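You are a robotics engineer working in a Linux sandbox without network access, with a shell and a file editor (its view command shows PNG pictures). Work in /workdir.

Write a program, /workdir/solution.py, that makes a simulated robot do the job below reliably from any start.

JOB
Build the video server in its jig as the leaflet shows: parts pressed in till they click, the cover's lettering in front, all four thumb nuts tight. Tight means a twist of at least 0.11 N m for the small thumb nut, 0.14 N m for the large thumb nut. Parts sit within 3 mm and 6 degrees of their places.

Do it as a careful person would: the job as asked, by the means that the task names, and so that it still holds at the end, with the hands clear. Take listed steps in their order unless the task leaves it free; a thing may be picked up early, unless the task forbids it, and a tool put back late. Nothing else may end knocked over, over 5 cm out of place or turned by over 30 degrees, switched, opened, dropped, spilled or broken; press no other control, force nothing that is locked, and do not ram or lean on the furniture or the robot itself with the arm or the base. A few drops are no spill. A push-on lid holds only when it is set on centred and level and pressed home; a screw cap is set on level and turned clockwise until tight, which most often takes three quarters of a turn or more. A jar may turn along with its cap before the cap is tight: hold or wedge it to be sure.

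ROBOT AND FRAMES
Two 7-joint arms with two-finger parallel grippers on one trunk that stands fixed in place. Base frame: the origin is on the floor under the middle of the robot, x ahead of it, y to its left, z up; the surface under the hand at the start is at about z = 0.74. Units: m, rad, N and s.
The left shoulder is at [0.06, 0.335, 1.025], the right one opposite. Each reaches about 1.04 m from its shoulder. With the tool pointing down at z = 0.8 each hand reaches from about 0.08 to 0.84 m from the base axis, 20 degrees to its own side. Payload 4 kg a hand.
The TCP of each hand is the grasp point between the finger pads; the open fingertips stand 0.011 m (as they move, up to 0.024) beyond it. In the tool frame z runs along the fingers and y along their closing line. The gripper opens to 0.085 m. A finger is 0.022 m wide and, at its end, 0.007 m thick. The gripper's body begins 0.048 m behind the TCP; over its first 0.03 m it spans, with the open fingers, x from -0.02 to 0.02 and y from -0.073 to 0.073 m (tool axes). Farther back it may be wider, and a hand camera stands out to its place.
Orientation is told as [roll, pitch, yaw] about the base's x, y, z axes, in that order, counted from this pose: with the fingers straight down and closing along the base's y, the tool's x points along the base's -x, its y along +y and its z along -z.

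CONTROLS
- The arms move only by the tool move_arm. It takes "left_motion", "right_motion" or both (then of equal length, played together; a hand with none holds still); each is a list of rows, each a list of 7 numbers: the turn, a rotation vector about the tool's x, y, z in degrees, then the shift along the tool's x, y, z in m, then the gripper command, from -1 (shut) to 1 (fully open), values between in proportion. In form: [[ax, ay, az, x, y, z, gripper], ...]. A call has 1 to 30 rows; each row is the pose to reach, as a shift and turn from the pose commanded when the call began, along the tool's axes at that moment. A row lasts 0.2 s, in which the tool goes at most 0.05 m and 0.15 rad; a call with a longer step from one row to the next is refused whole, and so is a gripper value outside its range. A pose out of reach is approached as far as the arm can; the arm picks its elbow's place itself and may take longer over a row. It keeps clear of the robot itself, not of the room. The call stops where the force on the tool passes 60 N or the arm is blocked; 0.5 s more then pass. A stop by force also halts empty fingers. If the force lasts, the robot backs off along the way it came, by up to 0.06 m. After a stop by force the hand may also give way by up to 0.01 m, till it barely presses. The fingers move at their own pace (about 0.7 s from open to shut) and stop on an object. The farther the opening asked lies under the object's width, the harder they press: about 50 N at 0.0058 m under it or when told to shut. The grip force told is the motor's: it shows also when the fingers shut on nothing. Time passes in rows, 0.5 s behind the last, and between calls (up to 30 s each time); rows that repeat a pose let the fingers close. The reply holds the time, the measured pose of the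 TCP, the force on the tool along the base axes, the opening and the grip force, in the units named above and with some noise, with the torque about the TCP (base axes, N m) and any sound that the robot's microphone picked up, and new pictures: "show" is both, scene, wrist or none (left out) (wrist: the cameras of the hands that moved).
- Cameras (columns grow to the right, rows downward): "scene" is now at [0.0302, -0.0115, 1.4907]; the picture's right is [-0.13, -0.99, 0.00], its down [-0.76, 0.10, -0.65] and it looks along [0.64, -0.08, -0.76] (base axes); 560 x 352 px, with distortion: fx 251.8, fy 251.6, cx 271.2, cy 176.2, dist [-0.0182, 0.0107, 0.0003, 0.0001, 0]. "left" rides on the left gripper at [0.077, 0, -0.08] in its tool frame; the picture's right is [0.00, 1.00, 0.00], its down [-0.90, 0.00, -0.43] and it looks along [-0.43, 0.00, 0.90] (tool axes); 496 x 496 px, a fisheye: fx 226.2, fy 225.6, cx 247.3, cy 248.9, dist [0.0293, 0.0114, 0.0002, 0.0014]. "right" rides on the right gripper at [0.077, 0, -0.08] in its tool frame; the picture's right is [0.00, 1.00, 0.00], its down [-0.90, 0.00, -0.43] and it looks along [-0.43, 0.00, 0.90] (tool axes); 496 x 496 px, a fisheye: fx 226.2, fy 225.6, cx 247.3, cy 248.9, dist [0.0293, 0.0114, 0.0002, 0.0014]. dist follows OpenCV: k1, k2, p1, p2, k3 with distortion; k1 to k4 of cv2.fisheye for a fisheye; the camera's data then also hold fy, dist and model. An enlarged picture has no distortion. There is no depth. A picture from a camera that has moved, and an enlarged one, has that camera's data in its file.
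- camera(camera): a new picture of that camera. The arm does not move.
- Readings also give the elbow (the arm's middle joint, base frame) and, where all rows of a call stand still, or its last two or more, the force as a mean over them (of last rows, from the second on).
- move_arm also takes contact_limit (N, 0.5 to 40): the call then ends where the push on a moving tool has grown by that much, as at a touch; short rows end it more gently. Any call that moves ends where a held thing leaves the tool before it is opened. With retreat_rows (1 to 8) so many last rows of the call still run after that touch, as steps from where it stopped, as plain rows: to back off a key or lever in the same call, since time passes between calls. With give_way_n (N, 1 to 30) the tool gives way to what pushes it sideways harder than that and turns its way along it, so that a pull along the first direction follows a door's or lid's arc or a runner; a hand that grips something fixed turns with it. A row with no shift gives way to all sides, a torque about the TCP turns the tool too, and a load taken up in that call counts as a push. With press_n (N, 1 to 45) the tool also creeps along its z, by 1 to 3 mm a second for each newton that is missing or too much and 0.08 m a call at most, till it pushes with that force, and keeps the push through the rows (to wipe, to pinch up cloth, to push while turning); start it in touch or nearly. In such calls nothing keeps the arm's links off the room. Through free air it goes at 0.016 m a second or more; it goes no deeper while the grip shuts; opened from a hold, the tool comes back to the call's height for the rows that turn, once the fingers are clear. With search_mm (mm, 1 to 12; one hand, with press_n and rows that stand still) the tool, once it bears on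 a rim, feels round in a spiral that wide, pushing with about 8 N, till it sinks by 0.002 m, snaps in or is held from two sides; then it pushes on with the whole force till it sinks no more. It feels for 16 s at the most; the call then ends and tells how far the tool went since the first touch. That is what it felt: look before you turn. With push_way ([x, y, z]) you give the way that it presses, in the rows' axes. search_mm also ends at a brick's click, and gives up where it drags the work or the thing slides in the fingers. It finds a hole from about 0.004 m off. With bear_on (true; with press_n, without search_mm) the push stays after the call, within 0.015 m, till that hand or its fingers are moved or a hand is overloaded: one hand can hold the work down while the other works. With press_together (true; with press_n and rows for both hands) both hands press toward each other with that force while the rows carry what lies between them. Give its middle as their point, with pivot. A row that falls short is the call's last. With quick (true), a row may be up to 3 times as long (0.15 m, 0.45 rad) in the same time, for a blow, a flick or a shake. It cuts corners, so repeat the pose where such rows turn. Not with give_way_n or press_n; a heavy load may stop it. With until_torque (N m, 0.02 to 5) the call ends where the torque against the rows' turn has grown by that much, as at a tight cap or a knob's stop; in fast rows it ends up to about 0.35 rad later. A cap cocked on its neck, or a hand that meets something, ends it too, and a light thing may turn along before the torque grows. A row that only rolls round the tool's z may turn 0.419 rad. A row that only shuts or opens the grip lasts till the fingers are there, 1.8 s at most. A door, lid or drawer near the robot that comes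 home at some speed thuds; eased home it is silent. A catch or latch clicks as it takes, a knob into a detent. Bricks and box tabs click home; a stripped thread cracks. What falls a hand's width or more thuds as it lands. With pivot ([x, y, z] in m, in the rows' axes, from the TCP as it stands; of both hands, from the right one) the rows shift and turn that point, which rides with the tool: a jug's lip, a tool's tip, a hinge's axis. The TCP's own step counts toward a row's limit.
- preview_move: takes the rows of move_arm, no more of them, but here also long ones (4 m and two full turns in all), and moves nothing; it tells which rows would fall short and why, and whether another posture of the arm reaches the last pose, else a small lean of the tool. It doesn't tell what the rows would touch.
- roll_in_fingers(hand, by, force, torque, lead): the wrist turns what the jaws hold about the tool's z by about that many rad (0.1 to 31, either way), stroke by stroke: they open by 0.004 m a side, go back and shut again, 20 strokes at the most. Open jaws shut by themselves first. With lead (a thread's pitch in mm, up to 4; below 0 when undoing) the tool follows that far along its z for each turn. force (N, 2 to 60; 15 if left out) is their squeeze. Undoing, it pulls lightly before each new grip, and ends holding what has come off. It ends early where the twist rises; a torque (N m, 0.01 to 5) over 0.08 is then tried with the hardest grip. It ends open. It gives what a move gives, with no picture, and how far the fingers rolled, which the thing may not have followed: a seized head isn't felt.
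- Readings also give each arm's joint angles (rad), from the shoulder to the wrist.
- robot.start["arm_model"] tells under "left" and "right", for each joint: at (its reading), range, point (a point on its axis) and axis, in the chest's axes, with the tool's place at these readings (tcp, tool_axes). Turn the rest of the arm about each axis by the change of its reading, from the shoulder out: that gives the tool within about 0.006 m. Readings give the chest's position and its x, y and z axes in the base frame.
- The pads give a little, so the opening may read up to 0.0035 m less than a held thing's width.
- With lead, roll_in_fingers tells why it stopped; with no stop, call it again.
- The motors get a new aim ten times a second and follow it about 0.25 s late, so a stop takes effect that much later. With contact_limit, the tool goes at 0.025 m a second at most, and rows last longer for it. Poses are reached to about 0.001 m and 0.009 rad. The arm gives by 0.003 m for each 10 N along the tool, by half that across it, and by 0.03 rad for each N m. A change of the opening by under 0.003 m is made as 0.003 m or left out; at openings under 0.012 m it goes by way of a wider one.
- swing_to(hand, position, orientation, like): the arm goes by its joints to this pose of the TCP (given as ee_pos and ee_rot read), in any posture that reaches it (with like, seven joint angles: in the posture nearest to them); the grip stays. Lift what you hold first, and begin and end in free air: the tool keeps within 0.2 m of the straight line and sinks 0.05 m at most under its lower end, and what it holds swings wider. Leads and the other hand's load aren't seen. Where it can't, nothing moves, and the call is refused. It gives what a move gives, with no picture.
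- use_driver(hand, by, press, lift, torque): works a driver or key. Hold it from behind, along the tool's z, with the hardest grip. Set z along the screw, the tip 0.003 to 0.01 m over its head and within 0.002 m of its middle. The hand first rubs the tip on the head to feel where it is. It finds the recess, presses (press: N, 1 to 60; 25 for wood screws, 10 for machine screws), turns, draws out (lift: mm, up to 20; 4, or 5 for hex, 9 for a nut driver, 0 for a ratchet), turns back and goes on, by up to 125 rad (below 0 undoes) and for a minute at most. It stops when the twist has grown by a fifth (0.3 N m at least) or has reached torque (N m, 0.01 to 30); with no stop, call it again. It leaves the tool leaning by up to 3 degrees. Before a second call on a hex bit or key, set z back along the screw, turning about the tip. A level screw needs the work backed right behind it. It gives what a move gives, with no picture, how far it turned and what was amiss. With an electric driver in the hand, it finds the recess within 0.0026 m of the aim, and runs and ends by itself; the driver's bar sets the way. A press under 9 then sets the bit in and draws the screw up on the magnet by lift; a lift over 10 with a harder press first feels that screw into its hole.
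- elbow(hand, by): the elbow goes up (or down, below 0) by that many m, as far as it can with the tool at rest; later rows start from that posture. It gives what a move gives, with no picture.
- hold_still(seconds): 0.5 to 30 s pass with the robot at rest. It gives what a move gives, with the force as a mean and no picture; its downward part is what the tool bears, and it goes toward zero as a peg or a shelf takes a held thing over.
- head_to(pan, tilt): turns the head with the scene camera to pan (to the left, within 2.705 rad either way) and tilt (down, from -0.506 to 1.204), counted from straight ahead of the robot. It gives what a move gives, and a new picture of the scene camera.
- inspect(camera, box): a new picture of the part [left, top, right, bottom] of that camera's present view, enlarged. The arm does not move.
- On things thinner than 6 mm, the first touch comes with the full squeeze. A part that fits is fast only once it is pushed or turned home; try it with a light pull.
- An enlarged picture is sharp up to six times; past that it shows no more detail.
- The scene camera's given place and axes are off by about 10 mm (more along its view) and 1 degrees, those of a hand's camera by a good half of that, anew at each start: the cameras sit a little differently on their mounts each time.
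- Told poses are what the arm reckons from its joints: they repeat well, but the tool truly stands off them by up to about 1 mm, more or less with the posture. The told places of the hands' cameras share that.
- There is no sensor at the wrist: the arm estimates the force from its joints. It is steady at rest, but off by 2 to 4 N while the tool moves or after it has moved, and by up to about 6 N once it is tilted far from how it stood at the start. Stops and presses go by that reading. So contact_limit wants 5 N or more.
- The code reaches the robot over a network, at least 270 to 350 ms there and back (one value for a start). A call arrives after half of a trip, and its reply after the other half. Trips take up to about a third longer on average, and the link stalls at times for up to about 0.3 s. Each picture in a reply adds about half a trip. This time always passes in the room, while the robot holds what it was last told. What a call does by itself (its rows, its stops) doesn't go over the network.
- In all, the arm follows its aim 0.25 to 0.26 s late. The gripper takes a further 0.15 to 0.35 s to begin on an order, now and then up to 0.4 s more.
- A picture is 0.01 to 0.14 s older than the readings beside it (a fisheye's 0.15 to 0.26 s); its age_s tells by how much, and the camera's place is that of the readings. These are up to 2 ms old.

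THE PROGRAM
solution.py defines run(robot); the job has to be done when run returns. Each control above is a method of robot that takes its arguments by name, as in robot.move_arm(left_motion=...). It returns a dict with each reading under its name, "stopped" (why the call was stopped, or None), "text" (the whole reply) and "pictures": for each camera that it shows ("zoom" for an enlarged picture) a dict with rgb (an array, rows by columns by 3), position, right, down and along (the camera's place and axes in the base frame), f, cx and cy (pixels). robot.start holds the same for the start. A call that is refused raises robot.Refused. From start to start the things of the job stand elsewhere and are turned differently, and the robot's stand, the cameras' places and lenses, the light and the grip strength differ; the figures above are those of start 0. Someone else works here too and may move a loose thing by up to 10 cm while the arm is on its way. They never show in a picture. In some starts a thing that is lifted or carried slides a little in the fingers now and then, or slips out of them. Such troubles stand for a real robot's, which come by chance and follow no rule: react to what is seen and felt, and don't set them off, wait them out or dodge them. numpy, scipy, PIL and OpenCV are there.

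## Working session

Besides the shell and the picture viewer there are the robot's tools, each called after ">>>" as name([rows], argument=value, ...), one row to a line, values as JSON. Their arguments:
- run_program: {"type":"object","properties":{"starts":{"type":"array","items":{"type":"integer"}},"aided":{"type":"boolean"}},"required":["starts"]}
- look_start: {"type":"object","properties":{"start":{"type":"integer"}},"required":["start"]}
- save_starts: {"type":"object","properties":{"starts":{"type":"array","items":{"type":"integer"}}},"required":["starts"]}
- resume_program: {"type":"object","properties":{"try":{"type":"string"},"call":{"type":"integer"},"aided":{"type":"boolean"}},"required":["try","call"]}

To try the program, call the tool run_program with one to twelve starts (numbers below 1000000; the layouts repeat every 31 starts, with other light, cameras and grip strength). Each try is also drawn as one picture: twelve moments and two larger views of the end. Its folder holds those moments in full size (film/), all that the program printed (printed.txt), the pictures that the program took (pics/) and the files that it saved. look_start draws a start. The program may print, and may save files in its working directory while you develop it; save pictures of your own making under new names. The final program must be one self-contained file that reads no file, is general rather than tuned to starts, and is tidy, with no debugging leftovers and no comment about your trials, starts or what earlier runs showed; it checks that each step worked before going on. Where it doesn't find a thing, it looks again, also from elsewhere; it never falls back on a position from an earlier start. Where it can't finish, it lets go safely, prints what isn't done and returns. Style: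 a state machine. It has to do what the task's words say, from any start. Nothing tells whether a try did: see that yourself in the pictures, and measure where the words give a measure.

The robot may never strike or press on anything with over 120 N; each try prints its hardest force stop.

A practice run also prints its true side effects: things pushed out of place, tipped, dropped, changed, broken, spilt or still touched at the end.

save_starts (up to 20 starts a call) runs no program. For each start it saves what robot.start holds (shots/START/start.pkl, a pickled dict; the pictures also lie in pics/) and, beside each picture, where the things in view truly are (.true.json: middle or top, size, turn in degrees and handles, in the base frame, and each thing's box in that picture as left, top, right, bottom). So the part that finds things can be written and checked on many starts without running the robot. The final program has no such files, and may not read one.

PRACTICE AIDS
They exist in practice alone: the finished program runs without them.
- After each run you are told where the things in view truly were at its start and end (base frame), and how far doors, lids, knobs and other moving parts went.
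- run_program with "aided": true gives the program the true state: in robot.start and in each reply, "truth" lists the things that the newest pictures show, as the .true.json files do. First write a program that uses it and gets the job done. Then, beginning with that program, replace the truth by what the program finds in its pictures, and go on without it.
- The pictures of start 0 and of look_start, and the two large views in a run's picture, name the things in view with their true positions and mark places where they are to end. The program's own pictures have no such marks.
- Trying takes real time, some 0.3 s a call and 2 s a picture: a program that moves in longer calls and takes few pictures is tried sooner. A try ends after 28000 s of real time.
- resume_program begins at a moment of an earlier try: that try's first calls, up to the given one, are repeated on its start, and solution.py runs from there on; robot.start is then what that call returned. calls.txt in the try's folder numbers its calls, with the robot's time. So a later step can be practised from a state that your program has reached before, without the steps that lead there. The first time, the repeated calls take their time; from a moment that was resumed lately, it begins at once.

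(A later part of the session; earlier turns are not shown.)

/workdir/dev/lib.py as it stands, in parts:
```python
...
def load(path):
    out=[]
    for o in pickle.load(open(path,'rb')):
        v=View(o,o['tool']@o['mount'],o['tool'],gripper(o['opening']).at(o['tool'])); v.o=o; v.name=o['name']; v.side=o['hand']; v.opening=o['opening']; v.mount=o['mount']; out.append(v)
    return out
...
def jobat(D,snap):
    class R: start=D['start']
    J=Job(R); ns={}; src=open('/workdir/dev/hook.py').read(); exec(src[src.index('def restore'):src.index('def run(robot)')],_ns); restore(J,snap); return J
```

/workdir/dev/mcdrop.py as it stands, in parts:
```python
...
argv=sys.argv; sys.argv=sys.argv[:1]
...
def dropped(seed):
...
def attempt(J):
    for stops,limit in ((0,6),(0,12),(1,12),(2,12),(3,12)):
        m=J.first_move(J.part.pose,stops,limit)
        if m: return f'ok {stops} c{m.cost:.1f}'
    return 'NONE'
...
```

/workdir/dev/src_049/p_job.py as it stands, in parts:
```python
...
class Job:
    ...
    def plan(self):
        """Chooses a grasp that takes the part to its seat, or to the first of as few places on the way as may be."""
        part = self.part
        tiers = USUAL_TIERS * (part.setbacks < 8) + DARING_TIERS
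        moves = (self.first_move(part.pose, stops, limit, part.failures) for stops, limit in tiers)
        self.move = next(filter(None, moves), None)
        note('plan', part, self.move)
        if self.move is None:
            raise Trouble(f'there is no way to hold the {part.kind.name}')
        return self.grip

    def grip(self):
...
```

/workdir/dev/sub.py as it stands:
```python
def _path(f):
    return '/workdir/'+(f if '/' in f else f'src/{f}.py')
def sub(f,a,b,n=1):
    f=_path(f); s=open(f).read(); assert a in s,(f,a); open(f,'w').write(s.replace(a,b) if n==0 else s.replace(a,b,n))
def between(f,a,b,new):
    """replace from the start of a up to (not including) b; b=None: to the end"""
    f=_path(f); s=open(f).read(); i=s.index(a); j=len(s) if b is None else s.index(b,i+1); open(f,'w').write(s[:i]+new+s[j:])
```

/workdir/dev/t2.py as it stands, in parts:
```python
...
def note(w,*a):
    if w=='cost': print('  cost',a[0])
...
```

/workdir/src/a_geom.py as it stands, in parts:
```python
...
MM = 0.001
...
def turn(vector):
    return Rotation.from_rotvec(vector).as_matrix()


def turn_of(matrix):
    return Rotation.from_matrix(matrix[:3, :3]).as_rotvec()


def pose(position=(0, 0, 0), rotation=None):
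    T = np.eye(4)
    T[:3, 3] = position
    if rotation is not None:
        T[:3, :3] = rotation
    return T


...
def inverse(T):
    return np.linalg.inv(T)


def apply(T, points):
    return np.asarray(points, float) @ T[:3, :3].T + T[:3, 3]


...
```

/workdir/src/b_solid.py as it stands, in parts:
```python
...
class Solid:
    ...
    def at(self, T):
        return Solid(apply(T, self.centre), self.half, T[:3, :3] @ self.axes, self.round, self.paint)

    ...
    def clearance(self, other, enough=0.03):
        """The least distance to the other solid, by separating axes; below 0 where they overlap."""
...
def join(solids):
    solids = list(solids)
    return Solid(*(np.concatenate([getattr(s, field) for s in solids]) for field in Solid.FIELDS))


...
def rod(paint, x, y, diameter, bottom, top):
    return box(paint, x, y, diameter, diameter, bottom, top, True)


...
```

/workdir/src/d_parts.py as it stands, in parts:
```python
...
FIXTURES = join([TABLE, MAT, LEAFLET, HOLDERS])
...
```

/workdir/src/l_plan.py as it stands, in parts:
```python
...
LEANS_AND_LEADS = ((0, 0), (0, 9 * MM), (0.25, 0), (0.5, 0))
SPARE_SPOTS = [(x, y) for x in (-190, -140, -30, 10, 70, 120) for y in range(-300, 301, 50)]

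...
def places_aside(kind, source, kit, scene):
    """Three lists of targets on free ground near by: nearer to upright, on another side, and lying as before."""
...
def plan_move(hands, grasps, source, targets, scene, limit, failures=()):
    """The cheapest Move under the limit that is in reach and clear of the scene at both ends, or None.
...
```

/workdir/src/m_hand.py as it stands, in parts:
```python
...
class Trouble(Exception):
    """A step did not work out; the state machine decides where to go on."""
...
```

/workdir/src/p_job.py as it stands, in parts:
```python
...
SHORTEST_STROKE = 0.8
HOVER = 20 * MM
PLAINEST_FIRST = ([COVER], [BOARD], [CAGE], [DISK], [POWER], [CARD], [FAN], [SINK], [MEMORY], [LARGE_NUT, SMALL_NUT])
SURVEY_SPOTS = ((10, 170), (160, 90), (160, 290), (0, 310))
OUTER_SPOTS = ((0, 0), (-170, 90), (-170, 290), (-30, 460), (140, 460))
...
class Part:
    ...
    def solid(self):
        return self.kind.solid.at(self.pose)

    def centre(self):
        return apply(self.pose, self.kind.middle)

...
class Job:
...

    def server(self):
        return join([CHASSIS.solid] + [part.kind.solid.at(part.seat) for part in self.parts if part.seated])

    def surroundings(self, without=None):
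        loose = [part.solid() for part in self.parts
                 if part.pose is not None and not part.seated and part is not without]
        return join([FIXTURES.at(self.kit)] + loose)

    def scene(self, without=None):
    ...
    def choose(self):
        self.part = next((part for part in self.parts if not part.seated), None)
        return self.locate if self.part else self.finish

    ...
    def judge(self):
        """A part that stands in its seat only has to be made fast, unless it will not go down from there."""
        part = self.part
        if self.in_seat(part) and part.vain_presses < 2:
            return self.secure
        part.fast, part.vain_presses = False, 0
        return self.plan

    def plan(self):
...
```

```bash
cd /workdir; N=50 dev/lr 050_start110 123 900 "drag|TROUBLE"
```

```text
[124 0s] # before drag small thumb nut [0.58 0.08 0.75]
[124 0s] # drag small thumb nut right [579.87  80.13 783.03 166.3  -68.88   0.  ] [-38.89  38.89   0.  ]
[129 372s] # dragged [-35.37  34.57 -11.13   2.08 -19.1   -4.1 ] [ 6.  -5.6  8.1]
[138 393s] # after drag small thumb nut [0.57 0.09 0.76]
[144 413s] # after drag small thumb nut [0.59 0.12 0.75]
[144 413s] # before drag small thumb nut [0.59 0.12 0.75]
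[144 413s] # drag small thumb nut left [592.73 116.44 783.12 166.3  -68.88   0.  ] [-28.28  28.28   0.  ]
[147 426s] # dragged [-29.48  28.48 -10.93  -1.42  -1.41  -5.19] [ 2.5 -2.5  3.1]
[155 440s] # after drag small thumb nut [0.59 0.13 0.76]
[161 453s] # after drag power block [0.61 0.23 0.76]
[161 453s] # before drag power block [0.61 0.23 0.76]
[161 453s] # drag power block left [607.53 227.5  792.06 173.87 -46.59   0.  ] [-12.99   7.5    0.  ]
[165 470s] # dragged [-10.68   6.73   0.23  -1.77  -7.06  -1.99] [ 3.2 -1.8  5.9]
[173 484s] # after drag power block [0.6  0.23 0.76]
[179 499s] # after drag network card [0.57 0.3  0.75]
[179 499s] # before drag network card [0.57 0.3  0.75]
[179 499s] # drag network card left [ 566.25  299.24  782.14  127.28 -127.28   -0.  ] [ 0. 70.  0.]
[182 515s] # dragged [ -3.1   67.89 -18.15   0.     0.    -1.8 ] [-0.9 -4.3  7.2]
[190 529s] # after drag network card [0.57 0.3  0.75]
[197 547s] # after drag cooling fan [ 0.61 -0.43  0.75]
[197 547s] # before drag cooling fan [ 0.61 -0.43  0.75]
[197 547s] # drag cooling fan right [ 608.02 -430.9   782.03  127.28  127.28    0.  ] [ -0. -65.   0.]
[200 558s] # dragged [ -3.42 -60.5  -18.03   2.     2.    -3.2 ] [-1.   4.1  7.2]
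[208 572s] # after drag cooling fan [ 0.59 -0.46  0.76]
[214 588s] # after drag large thumb nut [ 0.6  -0.22  0.75]
[214 588s] # before drag large thumb nut [ 0.6  -0.22  0.75]
[214 588s] # drag large thumb nut right [ 599.88 -224.88  784.36   90.    155.88    0.  ] [-51.96 -30.     0.  ]
[217 599s] # dragged [-51.38 -28.02 -12.56   5.24  -5.06   2.19] [4.  1.5 4.6]
[225 615s] # after drag large thumb nut [ 0.58 -0.24  0.75]
[231 629s] # after drag large thumb nut [ 0.6  -0.27  0.75]
[231 629s] # before drag large thumb nut [ 0.6  -0.27  0.75]
[231 629s] # drag large thumb nut right [ 600.07 -274.98  784.04   90.    155.88    0.  ] [  7.5  -12.99   0.  ]
[234 641s] # dragged [ 5.63 -8.02 -0.34  8.84 -5.28  3.18] [-4.8  4.2  9.5]
[242 656s] # after drag large thumb nut [ 0.61 -0.28  0.75]
```

```bash
cd /workdir; export OMP_NUM_THREADS=1 OPENBLAS_NUM_THREADS=1; cp dev/src_049/*.py src/; cat > dev/p.py <<'E'
exec(open('/workdir/dev/sub.py').read())
sub('l_plan','for x in (-190, -140,','for x in (-240, -190, -140,')
sub('p_job','HOVER = 20 * MM\n','HOVER = 20 * MM\nELBOW_ROOM = 70 * MM\n')
sub('p_job','''    def server(self):
''','''    def due(self):
        return next((part for part in self.parts if not part.seated), None)

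    def loose(self, without):
        return [part for part in self.parts if part.pose is not None and not part.seated and part is not without]

    def server(self):
''')
sub('p_job','''        loose = [part.solid() for part in self.parts
                 if part.pose is not None and not part.seated and part is not without]
        return join([FIXTURES.at(self.kit)] + loose)
''','''        return join([FIXTURES.at(self.kit)] + [part.solid() for part in self.loose(without)])
''')
sub('p_job',"        self.part = next((part for part in self.parts if not part.seated), None)\n        return self.locate","        self.part = self.due()\n        return self.locate")
sub('p_job','''        """A part that stands in its seat only has to be made fast, unless it will not go down from there."""
        part = self.part
''','''        """A part that stands in its seat only has to be made fast, unless it will not go down from there.

        One that was moved to make room waits for its turn."""
        part = self.part
        if part is not self.due():
            return self.choose
''')
sub('p_job','''        if self.move is None:
            raise Trouble(f'there is no way to hold the {part.kind.name}')
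        return self.grip
''','''        return self.grip if self.move else self.make_room

    def make_room(self):
        """The part cannot be taken where it lies, so the nearest loose thing that can be moved is set aside."""
        part = self.part
        rooms = {other: part.solid().clearance(other.solid(), ELBOW_ROOM) for other in self.loose(part)}
        kept_free = rod('plain', 0, 0, 2 * (part.kind.radius + ELBOW_ROOM) / MM, 0, 20).at(pose(part.centre()))
        for other in sorted((other for other in rooms if rooms[other] < ELBOW_ROOM), key=rooms.get):
            scene = self.scene(other)
            places = places_aside(other.kind, other.pose, self.kit, scene + kept_free)[2]
            self.move = plan_move(self.hands, self.grasps(other.kind), other.pose, places, scene, 12, other.failures)
            note('plan', other, self.move)
            if self.move:
                part.setbacks += 1
                self.part = other
                return self.grip
        raise Trouble(f'there is no way to hold the {part.kind.name}')
''')
E
python dev/p.py; cat > dev/t.py <<'E'
import sys
sys.argv=sys.argv[:1]
exec(open('/workdir/dev/mcdrop.py').read())
def two(seed):
    if seed<0:
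        D2=pickle.load(open('/workdir/runs/047_start99/dev.pkl','rb')); J=jobat(D2,D2['states'][616,'plan']); J.grasps=G
    else: J=dropped(seed)
    p=J.part; out=f'{seed} {p.kind.name}'; moved=[]
    for k in range(3):
        t0=time.process_time()
        try: J.make_room()
        except Trouble: return out+' no room'
        m=J.move; o=J.part; o.pose=m.target.pose; moved.append(o); J.part=p
        out+=f' | {o.kind.name} {m.hand.name} c{m.cost:.1f} to {np.round(apply(inverse(J.kit),o.centre())*1000)} yaw {np.degrees(turn_of(inverse(J.kit)@o.pose))[2]:.0f} t{time.process_time()-t0:.0f} '
        r=attempt(J); out+=r
        if r!='NONE': break
    for q in J.parts:
        J.part=q
        if q in moved: out+=f' ; later {q.kind.name} '+attempt(J)
        q.seated=True; q.pose=J.kit@q.seat
    return out
with mp.Pool(2) as P:
    for r in P.imap_unordered(two,[-1,5,42,43]): print(r,flush=True)
E
timeout 570 python dev/t.py
```

```text
-1 small disk | server cover left c1.3 to [-240.  250.   49.] yaw -0 t1 ok 1 c3.3 ; later server cover ok 0 c0.9
5 memory module | server cover left c1.3 to [-240.  250.   48.] yaw -0 t1 ok 1 c8.2 ; later server cover ok 0 c0.9
42 power block | server cover left c1.3 to [-240.  250.   48.] yaw -0 t0 ok 0 c4.7 ; later server cover ok 0 c0.9
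43 network card | server cover left c1.2 to [-240.  200.   48.] yaw -0 t0 ok 1 c4.0 ; later server cover ok 0 c0.8
```

```bash
cd /workdir && ls && ls dev && wc -l src/*.py && cat dev/build.py dev/final.py
```

```text
__pycache__
dev
pics
runs
shots
solution.py
src
start0
tab.py
v
D19l.npy
D19r.npy
D19r2.npy
b0.pkl
b1.pkl
b1.txt
b1_quick.pkl
base.py
bench.py
bench2.py
build.py
c1.py
cal10.pkl
cal19r.npy
d1.py
d2.py
d3.py
d4.py
drop1.txt
drops.py
e1.py
e2.py
e3.py
e4.py
endtruth.py
final.py
final_preview.py
found10.pkl
g1.py
g2.py
g3.py
g4.py
g5.py
gt10.pkl
hook.py
lg
lib.py
lr
mc.py
mcdrop.py
mcmem.py
mcmem2.py
mkbench.py
mont.py
moved.py
nuts.py
p.py
replan.py
solution_049.py
src_022
src_027
src_028
src_030
src_031
src_037
src_039
src_041
src_047
src_049
src_drag
sub.py
survey.py
t.py
t2.py
t3.py
tones.pkl
x.py
x1.py
x2.py
    95 src/a_geom.py
   129 src/b_solid.py
    35 src/c_cam.py
   163 src/d_parts.py
   133 src/e_fit.py
   369 src/f_find.py
    76 src/k_kin.py
   197 src/l_plan.py
   237 src/m_hand.py
    63 src/n_setup.py
   622 src/p_job.py
  2119 total
"""build.py [--stop expr] [--resume run call state] [--extra file]"""
import sys,glob,pickle,base64,zlib
a=sys.argv[1:]; src=''.join(open(f).read() for f in sorted(glob.glob('/workdir/src/*.py')))
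tail='\nRESUME=None\nSTOP=None\nLIMIT=%s\n'%(a[a.index('--limit')+1] if '--limit' in a else 2500)
if '--stop' in a: tail+='STOP=lambda J,s: '+a[a.index('--stop')+1]+'\n'
if '--resume' in a:
    i=a.index('--resume'); D=pickle.load(open(f'/workdir/runs/{a[i+1]}/dev.pkl','rb')); call=int(a[i+2])
    key=[k for k in D['states'] if k[0]==call and k[1]==a[i+3]][0]
    tail+='RESUME=%r\n'%base64.b64encode(zlib.compress(pickle.dumps(dict(start=D['start'],call=call,state=key[1],snap=D['states'][key]))))
if '--extra' in a: tail+=open(a[a.index('--extra')+1]).read()
open('/workdir/solution.py','w').write(src+open('/workdir/dev/hook.py').read()+tail)
"""final.py [out]: the program without the development notes; lists unused names"""
import glob,re,ast,sys
src=''.join(open(f).read() for f in sorted(glob.glob('/workdir/src/*.py')))
src=''.join(l for l in src.splitlines(True) if not re.match(r'\s*note\(',l)).rstrip('\n')+'\n'
src=re.sub(r'\n{4,}','\n\n\n',src)
assert 'note(' not in src
tree=ast.parse(src)
loads={n.id for n in ast.walk(tree) if isinstance(n,ast.Name) and isinstance(n.ctx,ast.Load)}|{n.attr for n in ast.walk(tree) if isinstance(n,ast.Attribute) and isinstance(n.ctx,ast.Load)}
for n in ast.walk(tree):
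    if isinstance(n,(ast.FunctionDef,ast.ClassDef)) and n.name not in loads and not n.name.startswith('__'): print('unused def',n.name)
    if isinstance(n,ast.Attribute) and isinstance(n.ctx,ast.Store) and n.attr not in loads: print('unused attr',n.attr,n.lineno)
    if isinstance(n,ast.FunctionDef):
        L={m.id for m in ast.walk(n) if isinstance(m,ast.Name) and isinstance(m.ctx,ast.Load)}
        for m in ast.walk(n):
            if isinstance(m,ast.Name) and isinstance(m.ctx,ast.Store) and m.id not in L and m.id!='_': print('unused local',n.name,m.id)
        for a in n.args.args:
            if a.arg not in L and a.arg!='self': print('unused arg',n.name,a.arg)
for n in tree.body:
    if isinstance(n,ast.Assign):
        for m in ast.walk(n):
            if isinstance(m,ast.Name) and isinstance(m.ctx,ast.Store) and m.id not in loads: print('unused global',m.id)
for i,l in enumerate(src.split('\n')):
    if len(l)>120 or l!=l.rstrip(): print('line',i+1,len(l))
for m in re.finditer(r'\n{4,}|[^\n]\n\n(?:# ---)',src): print('blank lines',src[:m.end()].count('\n'),repr(src[m.end()-6:m.end()+30]))
open(sys.argv[1] if len(sys.argv)>1 else '/workdir/solution.py','w').write(src); print(src.count('\n'),'lines')
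```

```bash
cd /workdir && cat src/p_job.py
```

```text
# ---------------------------------------------------------------- the job

THREAD, PITCH = 5 * MM, 0.8 * MM
SHORTEST_STROKE = 0.8
HOVER = 20 * MM
ELBOW_ROOM = 70 * MM
PLAINEST_FIRST = ([COVER], [BOARD], [CAGE], [DISK], [POWER], [CARD], [FAN], [SINK], [MEMORY], [LARGE_NUT, SMALL_NUT])
SURVEY_SPOTS = ((10, 170), (160, 90), (160, 290), (0, 310))
OUTER_SPOTS = ((0, 0), (-170, 90), (-170, 290), (-30, 460), (140, 460))
SAFE_HEIGHTS, CARRYING_HEIGHTS = (0.13, 0.17, 0.09, 0.06), (0.03, 0.05, 0.07, 0.1, 0.13, 0.17)
LIKELY, SURE, PLAIN = 0.52, 0.66, 0.9
MOST_SETBACKS = 14
# The order in which ways to the seat are sought: how often the part is set down, and the most that a move may cost.
USUAL_TIERS = ((0, 6), (1, 6), (0, 7.5), (1, 7.5), (2, 7.5), (3, 7.5))
DARING_TIERS = ((0, 12), (1, 12), (2, 12), (3, 12))


class Part:
    """One part of the kit and its seat in the chassis.

    Coming down, it first meets the server at entry above the seat, and is surely in its guide below catch.
    It is fast once it has clicked or has been tightened, and seated once that has been checked by eye."""

    def __init__(self, kind, x, y, z, entry, catch, clicks=True, twist=None):
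        self.kind, self.seat, self.entry, self.catch = kind, spot(x, y, z), entry * MM, catch * MM
        self.clicks, self.twist = clicks and not twist, twist
        self.pose = self.last_place = None
        self.fast = self.seated = self.worked = False
        self.setbacks = self.vain_presses = 0
        self.failures = []

    def solid(self):
        return self.kind.solid.at(self.pose)

    def centre(self):
        return apply(self.pose, self.kind.middle)

    def accept(self, merit, T, least_merit):
        """Takes a find as the part's pose if it has merit enough, and tells so; else the pose is unknown.

        Less merit will do for a find at the very place where the part was thought to be."""
        if T is not None:
            if merit > SURE or self.last_place is None:
                self.last_place = apply(T, self.kind.middle)
            if self.pose is not None and self.kind.apart(T, self.pose)[0] < 3 * MM:
                least_merit = LIKELY
        self.pose = T if merit > least_merit else None
        return self.pose is not None


def leaflet():
    return ([Part(BOARD, 0, 35, 10, 12, 2.5, clicks=False)]
            + [Part(SMALL_NUT, x, y, 11.6, 10.4, 6.1, twist=0.11) for x, y in STUDS[::-1]]
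            + [Part(POWER, 8, 76, 11.6, 4.9, 3.7), Part(CARD, -8, -8, 11.6, 6.6, 5.3),
               Part(MEMORY, -42, 21, 11.6, 6.5, 4.8), Part(SINK, -4, 35, 13.5, 4.5, 2.6),
               Part(FAN, -4, 35, 33.5, 5, 3.2), Part(CAGE, 0, -63, 3.6, 5.4, 3.2),
               Part(DISK, 0, -78, 7.7, 26, 5), Part(DISK, 0, -48, 7.7, 26, 5),
               Part(COVER, 0, 0, 3.3, 95, 2.5, clicks=False)]
            + [Part(LARGE_NUT, x, y, 89, 9, 6.1, twist=0.14) for x, y in POSTS])


def patch(centre, radius):
    """Points that mark out a level round patch."""
    return centre + radius * np.array([[1, 0, 0], [-1, 0, 0], [0, 1, 0], [0, -1, 0], [0, 0, 0]])


class Job:
    """The state machine. Each state returns the next one, or raises Trouble, which leads to recover()."""

    def __init__(self, robot):
        self.robot = robot
        self.hands = [Hand(robot, 'right'), Hand(robot, 'left')]
        self.hand = self.hands[0]
        self.parts = leaflet()
        self.grasps = functools.lru_cache(None)(Grasps)
        self.kit = self.part = self.move = None
        self.false_starts, self.stale = 0, False

    def run(self):
        state = self.set_up
        while state:
            try:
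                state = state()
            except (Trouble, ValueError, self.robot.Refused) as trouble:
                state = self.after(trouble, state)

    def after(self, trouble, state):
        """Counts a setback, and tells in which state to go on."""
        print('Trouble:', trouble)
        if state == self.finish:
            return None
        if self.part is None:
            self.false_starts += 1
            return self.set_up if self.false_starts < 4 else self.finish
        self.part.setbacks += 1
        self.stale |= isinstance(trouble, Bump) or self.part.setbacks % 4 == 0
        return self.recover if self.part.setbacks <= MOST_SETBACKS else self.finish

    # what is known

    def due(self):
        return next((part for part in self.parts if not part.seated), None)

    def loose(self, without):
        return [part for part in self.parts if part.pose is not None and not part.seated and part is not without]

    def server(self):
        return join([CHASSIS.solid] + [part.kind.solid.at(part.seat) for part in self.parts if part.seated])

    def surroundings(self, without=None):
        return join([FIXTURES.at(self.kit)] + [part.solid() for part in self.loose(without)])

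    def scene(self, without=None):
        return self.surroundings(without) + self.server().at(self.kit)

    def on_kit(self, x, y):
        return apply(self.kit, np.array([x, y, 0]) * MM)

    def in_seat(self, part):
        """Whether the part stands in its seat or in the guide to it."""
        seat = self.kit @ part.seat
        shift = part.centre() - apply(seat, part.kind.middle)
        angle = math.acos(min(1.0, part.pose[2, 2])) if part.twist else part.kind.apart(part.pose, seat)[1]
        height = 2.8 * MM if part.fast else part.catch + MM
        return np.linalg.norm(shift[:2]) < 2.8 * MM and -3 * MM < shift[2] < height and angle < 0.1

    def holding(self):
        width = self.move.width
        return self.hand.load is not None and self.hand.opening > max(0.3 * width, width - 4.5 * MM)

    def first_move(self, source, stops, limit, failures=()):
        """The first Move of a way from the source to the seat on which the part is set down so often; or None."""
        part = self.part
        grasps, scene, thread = self.grasps(part.kind), self.scene(part), THREAD if part.twist else 0.0
        if not stops:
            seats = [Target(shifted(T, thread * UP), part.entry - thread + HOVER, coaxial=part.twist is not None)
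                     for T in part.kind.alike(self.kit @ part.seat)]
            return plan_move(self.hands, grasps, source, seats, scene, limit, failures)
        for places in places_aside(part.kind, source, self.kit, scene)[:3 if source is part.pose else 2]:
            for _ in range(3):
                move = plan_move(self.hands, grasps, source, places, scene, limit, failures)
                if move is None:
                    break
                if self.first_move(move.target.pose, stops - 1, limit):
                    return move
                places = [place for place in places if part.kind.apart(place.pose, move.target.pose)[1] > 0.7]
        return None

    # getting about and looking

    def travel(self, hand, goal):
        """Brings this hand to the goal, the other one out of the way first."""
        if hand is not self.hand:
            self.go(self.hand.rest)
            self.hand = hand
        self.go(goal)

    def go(self, goal):
        """Moves the hand to the goal. If its wrist is bent backward, or a joint runs out, it unwinds on the way."""
        hand = self.hand
        scene = self.scene(self.part if hand.load else None)
        all_known = not self.stale and all(part.pose is not None for part in self.parts)
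        heights = CARRYING_HEIGHTS if hand.load and all_known else SAFE_HEIGHTS
        for unwind in (hand.reading('joint angles')[5] < 0 and not hand.load, True):
            if unwind:
                hand.unwind()
            path = hand.route(goal, scene, self.kit[2, 3] + np.array(heights))
            if path is None:
                raise Trouble('there is no clear way for the hand')
            if hand.follow(path):
                return
            if hand.reply['stopped'] or np.linalg.norm(hand.force) > 20:
                raise Bump(f'the hand did not get through: {hand.reply["stopped"] or "something is in its way"}')
        raise Trouble('the hand does not reach its goal')

    def views_of(self, centre, radius, distance, slant, count=1):
        """Pictures of a patch by the nearer hand, each from another side."""
        hand = min(self.hands, key=lambda hand: np.linalg.norm(centre - hand.kinematics.shoulder))
        points, views = patch(centre, radius), []
        for _ in range(count):
            vantage = hand.vantage(points, distance, slant, self.scene(self.part), views)
            if vantage is not None:
                self.travel(hand, vantage)
                views.append(hand.look(points, 0.0))
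        return views

    def best_find(self, part, views, thorough):
        """The merit and the pose of what is most like the part in these views."""
        twins = [other.pose for other in self.parts
                 if other.kind is part.kind and other is not part and other.pose is not None]
        expected = [self.kit @ part.seat] * thorough if part.pose is None else [part.pose]
        finds = Finder(views, part.kind, self.scene(part), twins).find(expected, thorough)
        note('recognise', part, finds)
        return (finds[0][0], finds[0][2]) if finds else (0.0, None)

    def look_closely(self, part):
        """Whether two close views bear out where the part is thought to be."""
        radius = part.kind.radius
        views = self.views_of(part.centre(), 1.1 * radius + 0.025, max(0.18, 0.12 + 1.7 * radius), 0.45, 2)
        return part.accept(*self.best_find(part, views, thorough=True), SURE)

    def seek(self, part):
        """Whether the part is found round its last place, or farther and farther off."""
        last = self.kit[:3, 3] if part.last_place is None else part.last_place
        spots = {(x, side * y) for x, y in SURVEY_SPOTS + OUTER_SPOTS for side in (1, -1)}
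        for place in [last] + sorted((self.on_kit(*xy) for xy in spots), key=lambda at: np.linalg.norm(at - last)):
            views = self.views_of(place, 0.12 + 0.5 * part.kind.radius, 0.3, 0.35, 2)
            if part.accept(*self.best_find(part, views, thorough=True), LIKELY) and self.look_closely(part):
                return True
        return False

    def feel_floor(self, kit):
        """The level of the chassis as the fingertips feel it. After a touch they stand a little over its floor."""
        hand, floor = self.hand, 2 * CHASSIS.solid.half[0, 2] + 0.5 * MM
        hand.asked = 0.0
        touch = kit @ pose([0, -0.055, floor + tip_depth(0)], tool_rotation(-math.pi / 2))
        self.go(shifted(touch, 8 * MM * UP))
        hand.move(shifted(touch, -8 * MM * UP), step=MM, contact_limit=6)
        touched, level = hand.reply['stopped'], hand.pose[2, 3] - tip_depth(0) - floor
        note('touch', level, hand.force)
        hand.move(shifted(touch, 20 * MM * UP))
        hand.asked = FULL_OPENING
        return level if touched else None

    def measure_in_hand(self, view):
        """Finds where the part sits in the fingers, farther afield if it seems to have slid."""
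        part, move, scene = self.part, self.move, self.scene(self.part)
        tips = view.tool @ pose([0, 0, tip_depth(move.width) - 5 * MM])
        expected = view.tool @ move.in_hand
        share, T = fit([view], part.kind.solid, expected, scene, 3 * MM, HELD, tips)
        if share < 0.85 * move.share:
            slides = [shifted(expected, slide * MM * way) for way in (UP, tips[:3, 0]) for slide in (-8, -4, 4)]
            slides += [tips @ spin(angle, ON_Y) @ inverse(tips) @ expected for angle in (-0.25, -0.1, 0, 0.1, 0.25)]
            slid = max((fit([view], part.kind.solid, U, scene, 4 * MM, SLID, tips) for U in slides), key=lambda f: f[0])
            note('slid', share, slid[0], offset(slid[1], expected) * 1000)
            if slid[0] > share + 0.1:
                T = slid[1]
        note('in hand', part, share, T, expected)
        move.in_hand = inverse(view.tool) @ T
        self.hand.load = part.kind.solid.at(move.in_hand)

    def measure_server(self, view, pivot, *held):
        """Finds the server afresh, since the kit can slide on the table. Returns how it has moved."""
        server, others = self.server(), join([self.surroundings(self.part), *held])
        share, kit = fit([view], server, self.kit, others, 3 * MM, IN_JIG, pivot)
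        snapped = snap([Evidence(view, others + view.hand)], server, self.kit, 14 * MM, 0.04)[1]
        if gap(snapped @ inverse(self.kit) @ pivot, kit @ inverse(self.kit) @ pivot)[0] > 2.5 * MM:
            slid = fit([view], server, snapped, others, 3 * MM, IN_JIG, pivot)
            note('server slid', share, slid[0], offset(slid[1], kit) * 1000)
            if slid[0] > share + 0.07:
                share, kit = slid
        note('server', share, kit)
        moved = kit @ inverse(self.kit) if share > 0.35 else np.eye(4)
        self.kit = moved @ self.kit
        return moved

    def straddle(self, start, opening):
        """Brings the open fingers to both sides of a nut, from above unless they are there already."""
        hand = self.hand
        hand.asked = opening
        if hand.opening < opening - 3 * MM or hand.pose[2, 3] > start[2, 3] + 4 * MM:
            hand.set_opening(opening)
            hand.rise(max(0.0, (start - hand.pose)[2, 3] + 12 * MM))
            hand.settle(shifted(start, 12 * MM * UP))
            if not hand.move(shifted(start, MM * UP), step=3 * MM, contact_limit=8):
                raise Trouble(f'the fingers met something beside the {self.part.kind.name}')
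        hand.settle(start)

    def release(self, play, rise):
        hand = self.hand
        hand.set_opening(min(FULL_OPENING, self.move.width + 2 * play))
        hand.load = self.move = None
        hand.rise(rise, 0.015)

    def let_go(self):
        """Gives up the move, setting down first whatever the hand holds."""
        hand = self.hand
        if self.move is not None and self.move.hand is hand:
            for _ in range(12):
                if not self.holding() or hand.put_down(40 * MM):
                    break
            self.release(4 * MM, 30 * MM)
        self.move = None

    # states

    def set_up(self):
        for hand in self.hands:
            hand.move(hand.rest)
            hand.posture = hand.reading('joint angles')
        reply = self.robot.head_to(pan=-0.12 + 0.2 * math.sin(2 * self.false_starts), tilt=0.87)
        self.kit = find_kit(reply['pictures']['scene'])
        note('kit', self.kit)
        if self.kit is None:
            raise Trouble('the kit is not in view')
        return self.tune_cameras

    def tune_cameras(self):
        for hand in self.hands:
            views, hand.bias = [], np.zeros(3)
            for goal in tuning_poses(hand, self.kit):
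                self.travel(hand, goal)
                views.append(hand.look(apply(self.kit, patch(np.zeros(3), 0.125) * [0.7, 1, 1]), 0.02))
            hand.cast = np.median([colour_cast(view, paints_seen(view, self.scene() + view.hand), 'mat')
                                   for view in views], 0)
< truncated lines 308-327 >
...* y), 0.13, 0.31, 0.3)]
        wanted = [part for part in self.parts if not part.seated and (part is not self.part or part.pose is None)]
        self.stale = False
        for kinds in PLAINEST_FIRST:
            while rivals := {part.kind: part for part in wanted if part.kind in kinds}:
                finds = [(*self.best_find(part, views, thorough=False), part) for part in rivals.values()]
                merit, T, part = max(finds, key=lambda find: find[0])
                wanted.remove(part)
                if not (part.accept(merit, T, LIKELY) and (merit > PLAIN or self.look_closely(part))):
                    self.seek(part)
        return self.choose

    def choose(self):
        self.part = self.due()
        return self.locate if self.part else self.finish

    def locate(self):
        """Measures the part from close by."""
        part = self.part
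        if part.setbacks > MOST_SETBACKS:
            return self.finish
        if self.stale:
            return self.survey
        if part.pose is None:
            return self.search
        if not self.look_closely(part):
            raise Trouble(f'the {part.kind.name} is not where it was')
        return self.judge

    def search(self):
        """A part that is nowhere to be seen may have been taken for another one, so that all are then found anew."""
        if self.seek(self.part):
            return self.judge
        for part in self.parts:
            part.pose = part.pose if part.seated else None
        self.part.setbacks += 2
        self.stale = True
        raise Trouble(f'the {self.part.kind.name} is nowhere to be seen')

    def judge(self):
        """A part that stands in its seat only has to be made fast, unless it will not go down from there.

        One that was moved to make room waits for its turn."""
        part = self.part
        if part is not self.due():
            return self.choose
        if self.in_seat(part) and part.vain_presses < 2:
            return self.secure
        part.fast, part.vain_presses = False, 0
        return self.plan

    def plan(self):
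        """Chooses a grasp that takes the part to its seat, or to the first of as few places on the way as may be."""
        part = self.part
        tiers = USUAL_TIERS * (part.setbacks < 8) + DARING_TIERS
        moves = (self.first_move(part.pose, stops, limit, part.failures) for stops, limit in tiers)
        self.move = next(filter(None, moves), None)
        note('plan', part, self.move)
        return self.grip if self.move else self.make_room

    def make_room(self):
        """The part cannot be taken where it lies, so the nearest loose thing that can be moved is set aside."""
        part = self.part
        rooms = {other: part.solid().clearance(other.solid(), ELBOW_ROOM) for other in self.loose(part)}
        kept_free = rod('plain', 0, 0, 2 * (part.kind.radius + ELBOW_ROOM) / MM, 0, 20).at(pose(part.centre()))
        for other in sorted((other for other in rooms if rooms[other] < ELBOW_ROOM), key=rooms.get):
            scene = self.scene(other)
            places = places_aside(other.kind, other.pose, self.kit, scene + kept_free)[2]
            self.move = plan_move(self.hands, self.grasps(other.kind), other.pose, places, scene, 12, other.failures)
            note('plan', other, self.move)
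            if self.move:
                part.setbacks += 1
                self.part = other
                return self.grip
        raise Trouble(f'there is no way to hold the {part.kind.name}')

    def grip(self):
        part, move, hand = self.part, self.move, self.move.hand
        scene, at = self.scene(part), part.pose @ move.pick
        openings = [min(FULL_OPENING, move.width + 2 * play * MM) for play in (10, 7, 4)]
        hand.asked = next((o for o in openings if gripper(o).at(at).clearance(scene) > 4 * MM), openings[-1])
        corners = part.solid().corners()
        rise = corners[:, 2].max() - gripper(hand.asked).at(at).corners()[:, 2].min() + 12 * MM
        self.travel(hand, hand.kinematics.within_reach(shifted(at, rise * UP)))
        if hidden_share(apply(hand.pose, hand.mount[:3, 3]), corners, scene) < 0.6:
            view = hand.look(corners, 0.2)
            move.share, T = fit([view], part.kind.solid, part.pose, scene, 3 * MM, LYING)
            note('pregrasp', part, move.share, T, view)
            if move.share < 0.27 or part.kind.apart(T, part.pose)[0] > 4 * MM:
                raise Trouble(f'the {part.kind.name} has moved')
            part.pose, at = T, T @ move.pick
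        graze = 0.8 * MM * (gripper(move.width).at(at).clearance(scene) < MM)
        path = hand.path([shifted(at, rise * UP), shifted(at, -graze * UP)], 4 * MM)
        hand.follow([hand.kinematics.within_reach(T) for T in path], contact_limit=8)
        if gap(hand.pose, at)[0] > 3 * MM:
            raise Bump(f'the fingers met something on their way to the {part.kind.name}')
        hand.set_opening(0.0)
        note('gripped', part, hand.opening, move.width, hand.reading('grasp_force'))
        move.in_hand = shifted(move.in_hand, (at - hand.pose)[:3, 3] @ at[:3, :3] * [1, 0, 1])
        hand.load = part.kind.solid.at(move.in_hand)
        if not self.holding() or hand.opening > move.width + 2.5 * MM:
            hand.load = None
            raise Trouble(f'the fingers missed the {part.kind.name}')
        pull = min(40, 18 + 8 * len(part.failures))
        if not hand.move(hand.kinematics.within_reach(shifted(at, 12 * MM * UP)), step=4 * MM, contact_limit=pull):
            if self.holding():
                hand.move(at)
                hand.load = None
            raise Trouble(f'the {part.kind.name} did not come up')
        return self.align

    def align(self):
        """Carries the part over its target, and measures both in one picture."""
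        part, move, hand, target = self.part, self.move, self.hand, self.move.target
        self.go(hand.kinematics.within_reach(shifted(target.pose @ inverse(move.in_hand), target.rise * UP)))
        solids = hand.load.at(hand.pose) + part.kind.solid.at(target.pose)
        view = hand.look(np.r_[solids.corners(), patch(target.pose[:3, 3], 0.04)], 0.05)
        self.measure_in_hand(view)
        if target.in_holder:
            others = MAT.at(self.kit) + hand.load.at(view.tool)
            share, T = fit([view], MEMORY_HOLDER, target.pose, others, 4 * MM, ON_KIT)
            note('holder', share, offset(T, target.pose) * 1000)
            target.pose = T if share > 0.5 else target.pose
        if target.aside:
            return self.set_aside
        target.pose = self.measure_server(view, target.pose, hand.load.at(view.tool)) @ target.pose
        return self.insert

    def lower(self, free):
        """Lowers the part toward its target till it touches, slowly from this height on. Returns the tool's goal."""
        hand, target = self.hand, self.move.target
        home = target.pose @ inverse(self.move.in_hand)
        hand.settle(shifted(home, max(free + 8 * MM, (hand.pose - home)[2, 3] - 12 * MM) * UP))
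        for _ in range(1 + target.aside):
            if (hand.pose - home)[2, 3] > 4 * MM:
                hand.move(shifted(home, -6 * MM * UP), step=2.5 * MM, contact_limit=7)
        note('down', self.part, offset(hand.pose, home))
        if not self.holding():
            raise Trouble(f'the {self.part.kind.name} left the fingers')
        return home

    def feel_round(self):
        """Feels for the guide on whose rim the part stands. Tells how far it has sunk, and whether it was taken in."""
        hand, in_hand, level = self.hand, self.move.in_hand, self.hand.pose[2, 3]
        hand.push(12, 3, search_mm=2.5 + 1.5 * min(1, self.move.setbacks + self.part.setbacks))
        sunk, foot = level - hand.pose[2, 3], hand.pose @ in_hand
        taken = hand.reply['stopped'] or sunk > MM
        note('searched', self.part, offset(foot, self.move.target.pose))
        hand.ease_off(nudged(foot, np.r_[0, 0, 0, swing_between(foot[:3, 2], UP)]) @ inverse(in_hand))
        return sunk, taken

    def set_aside(self):
        part, target = self.part, self.move.target
        home = self.lower(0.0)
        if target.in_holder and (self.hand.pose - home)[2, 3] > 5 * MM:
            self.feel_round()
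        shift = (self.hand.pose - home)[:3, 3]
        if shift[2] > 7 * MM:
            raise Bump(f'something lies where the {part.kind.name} was to be set down')
        part.pose = shifted(target.pose, shift * [1, 1, 0])
        part.setbacks += 1
        self.release(6 * MM, 45 * MM)
        return self.locate

    def insert(self):
        """Lowers the part into its guide, feeling round if it meets the rim, and presses it as the grip allows."""
        part, hand, target = self.part, self.hand, self.move.target
        hand.clicked = False
        home = self.lower(target.rise - HOVER)
        level = home[2, 3] - (THREAD if part.twist else 0.0)
        height = hand.pose[2, 3] - level
        guided = height < part.catch
        if not guided:
            sunk, taken = self.feel_round()
            height -= sunk
            guided = height < part.catch + (MM if taken else 0.0)
        hold = min(45, hand.reading('grasp_force'))
        if part.clicks and height < part.catch + 2 * MM:
            hand.click_in([force for force in (14, 24, 34) if force < hold - 4] + [hold])
            part.fast = hand.clicked
        elif not part.twist:
            part.fast = height < part.catch
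        if not (guided or part.fast):
            raise Trouble(f'the {part.kind.name} does not go into its place')
        part.pose, part.worked = target.pose, False
        self.release(2.5 * MM, 25 * MM)
        return self.check

    def check(self):
        """A look at the part in its seat. If that leaves a doubt, it is measured afresh."""
        part = self.part
        view = self.hand.look(np.r_[part.solid().corners(), patch(part.centre(), 0.04)], 0.05)
        share, T = fit([view], part.kind.solid, part.pose, self.scene(part), 3 * MM, GUIDED)
        note('check', part, share, T, view)
        part.pose = T
        if share < 0.45 or not self.in_seat(part):
            raise Trouble(f'the {part.kind.name} does not seem to be in its place')
        return self.secure

    def secure(self):
        part = self.part
        if part.fast:
            part.seated, part.pose = True, self.kit @ part.seat
            return self.choose
        return self.screw if part.twist else self.press

    def press(self):
        """Pushes the part home with the shut fingertips."""
        part, hand = self.part, self.hand
        touch = thumb_pose(hand, part, self.scene(part))
        if touch is None:
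            raise Trouble(f'there is no room to press the {part.kind.name}')
        hand.asked, hand.clicked = 0.0, False
        self.go(shifted(touch, 14 * MM * UP))
        hand.settle(shifted(touch, 6 * MM * UP))
        hand.move(shifted(touch, -8 * MM * UP), step=2 * MM, contact_limit=6)
        note('down', part, offset(hand.pose, touch))
        hand.click_in((15, 27, 37, 45, 45) if part.clicks else (20,))
        height = (hand.pose - touch + part.pose - self.kit @ part.seat)[2, 3]
        hand.rise(35 * MM, 0.015)
        part.fast = hand.clicked or height < 1.5 * MM and (part.worked or not part.clicks)
        part.pose, part.worked = shifted(part.pose, (self.kit @ part.seat - part.pose)[2, 3] * UP), True
        if not part.fast:
            part.vain_presses += 1
            raise Trouble(f'the {part.kind.name} did not click')
        return self.check

    def screw(self):
        """Runs the nut down with a light grip, turns it till the twist stops the fingers twice running, and
        finishes with two strokes of the hardest grip, in which the fingers slip round it."""
        part, hand = self.part, self.hand
        width, whole = 2 * part.kind.grips[0][1].half[0, 1], 2 * math.pi * THREAD / PITCH
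        part.pose = pose(np.r_[part.pose[:2, 3], (self.kit @ part.seat)[2, 3]])
        start, angle = free_turn(hand, part.pose, part.kind, self.scene(part))
        note('stroke', start, angle)
        if angle < SHORTEST_STROKE:
            raise Trouble(f'there is no room to turn the {part.kind.name}')
        wide = hand.asked = width + 6 * MM
        self.go(shifted(start, 16 * MM * UP))
        self.straddle(start, wide)
        if not part.worked:
            part.worked, count = True, math.ceil((whole - 3) / angle)
            for _ in range(count):
                hand.stroke(start, (whole - 3) / count, width - 2.5 * MM, wide)
                note('turned', offset(hand.pose, start)[:3] * 1000, hand.force)
                if hand.reply['stopped']:
                    break
        stops = misses = 0
        for _ in range(math.ceil(whole / min(angle, 2.5))):
            hand.call(self.robot.roll_in_fingers, hand=hand.name, by=min(angle, 2.5), lead=PITCH / MM,
                      torque=2 * part.twist)
            note('rolled', part, offset(hand.pose, start))
            stops, misses = (stops + 1) * ('twist' in str(hand.reply['stopped'])), misses + (hand.opening < width)
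            part.fast = stops > 1 and hand.reply['fingers rolled'] < 0.9
            self.straddle(shifted(start, -0.4 * MM * misses * UP), wide)
            if part.fast or misses > 2 or stops > 3:
                break
        for _ in range(2 * part.fast):
            note('closing')
            hand.stroke(hand.aim, SHORTEST_STROKE, 0.0, wide, step=0.11)
        note('closing')
        hand.rise(25 * MM, 0.015)
        if not part.fast:
            raise Trouble(f'the {part.kind.name} did not get tight')
        return self.check

    def recover(self):
        """A part still held is tried again, then put back; one that is lost is looked for under the hand."""
        part, move, hand = self.part, self.move, self.hand
        if move is not None and self.holding():
            move.setbacks += 1
            hand.rise(15 * MM)
            if move.setbacks == 2 or self.stale:
                part.failures.append((hand, part.pose @ move.pick))
                move.target = Target(part.pose, 25 * MM, aside=True)
            if move.setbacks < 4:
                return self.align
        elif move is not None and hand.load is None:
            part.failures.append((move.hand, part.pose @ move.pick))
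        if hand.load is not None:
            part.pose, part.last_place = None, np.r_[hand.pose[:2, 3], self.kit[2, 3]]
        self.let_go()
        for view in self.views_of(self.kit[:3, 3], 0.125, 0.28, 0.3):
            self.measure_server(view, self.kit)
        return self.locate

    def finish(self):
        undone = [part.kind.name for part in self.parts if not part.seated]
        print('Not done: ' + ', '.join(undone) if undone else 'The server is built.')
        self.let_go()
        if self.kit is not None:
            self.go(self.hand.rest)


def run(robot):
    Job(robot).run()
```

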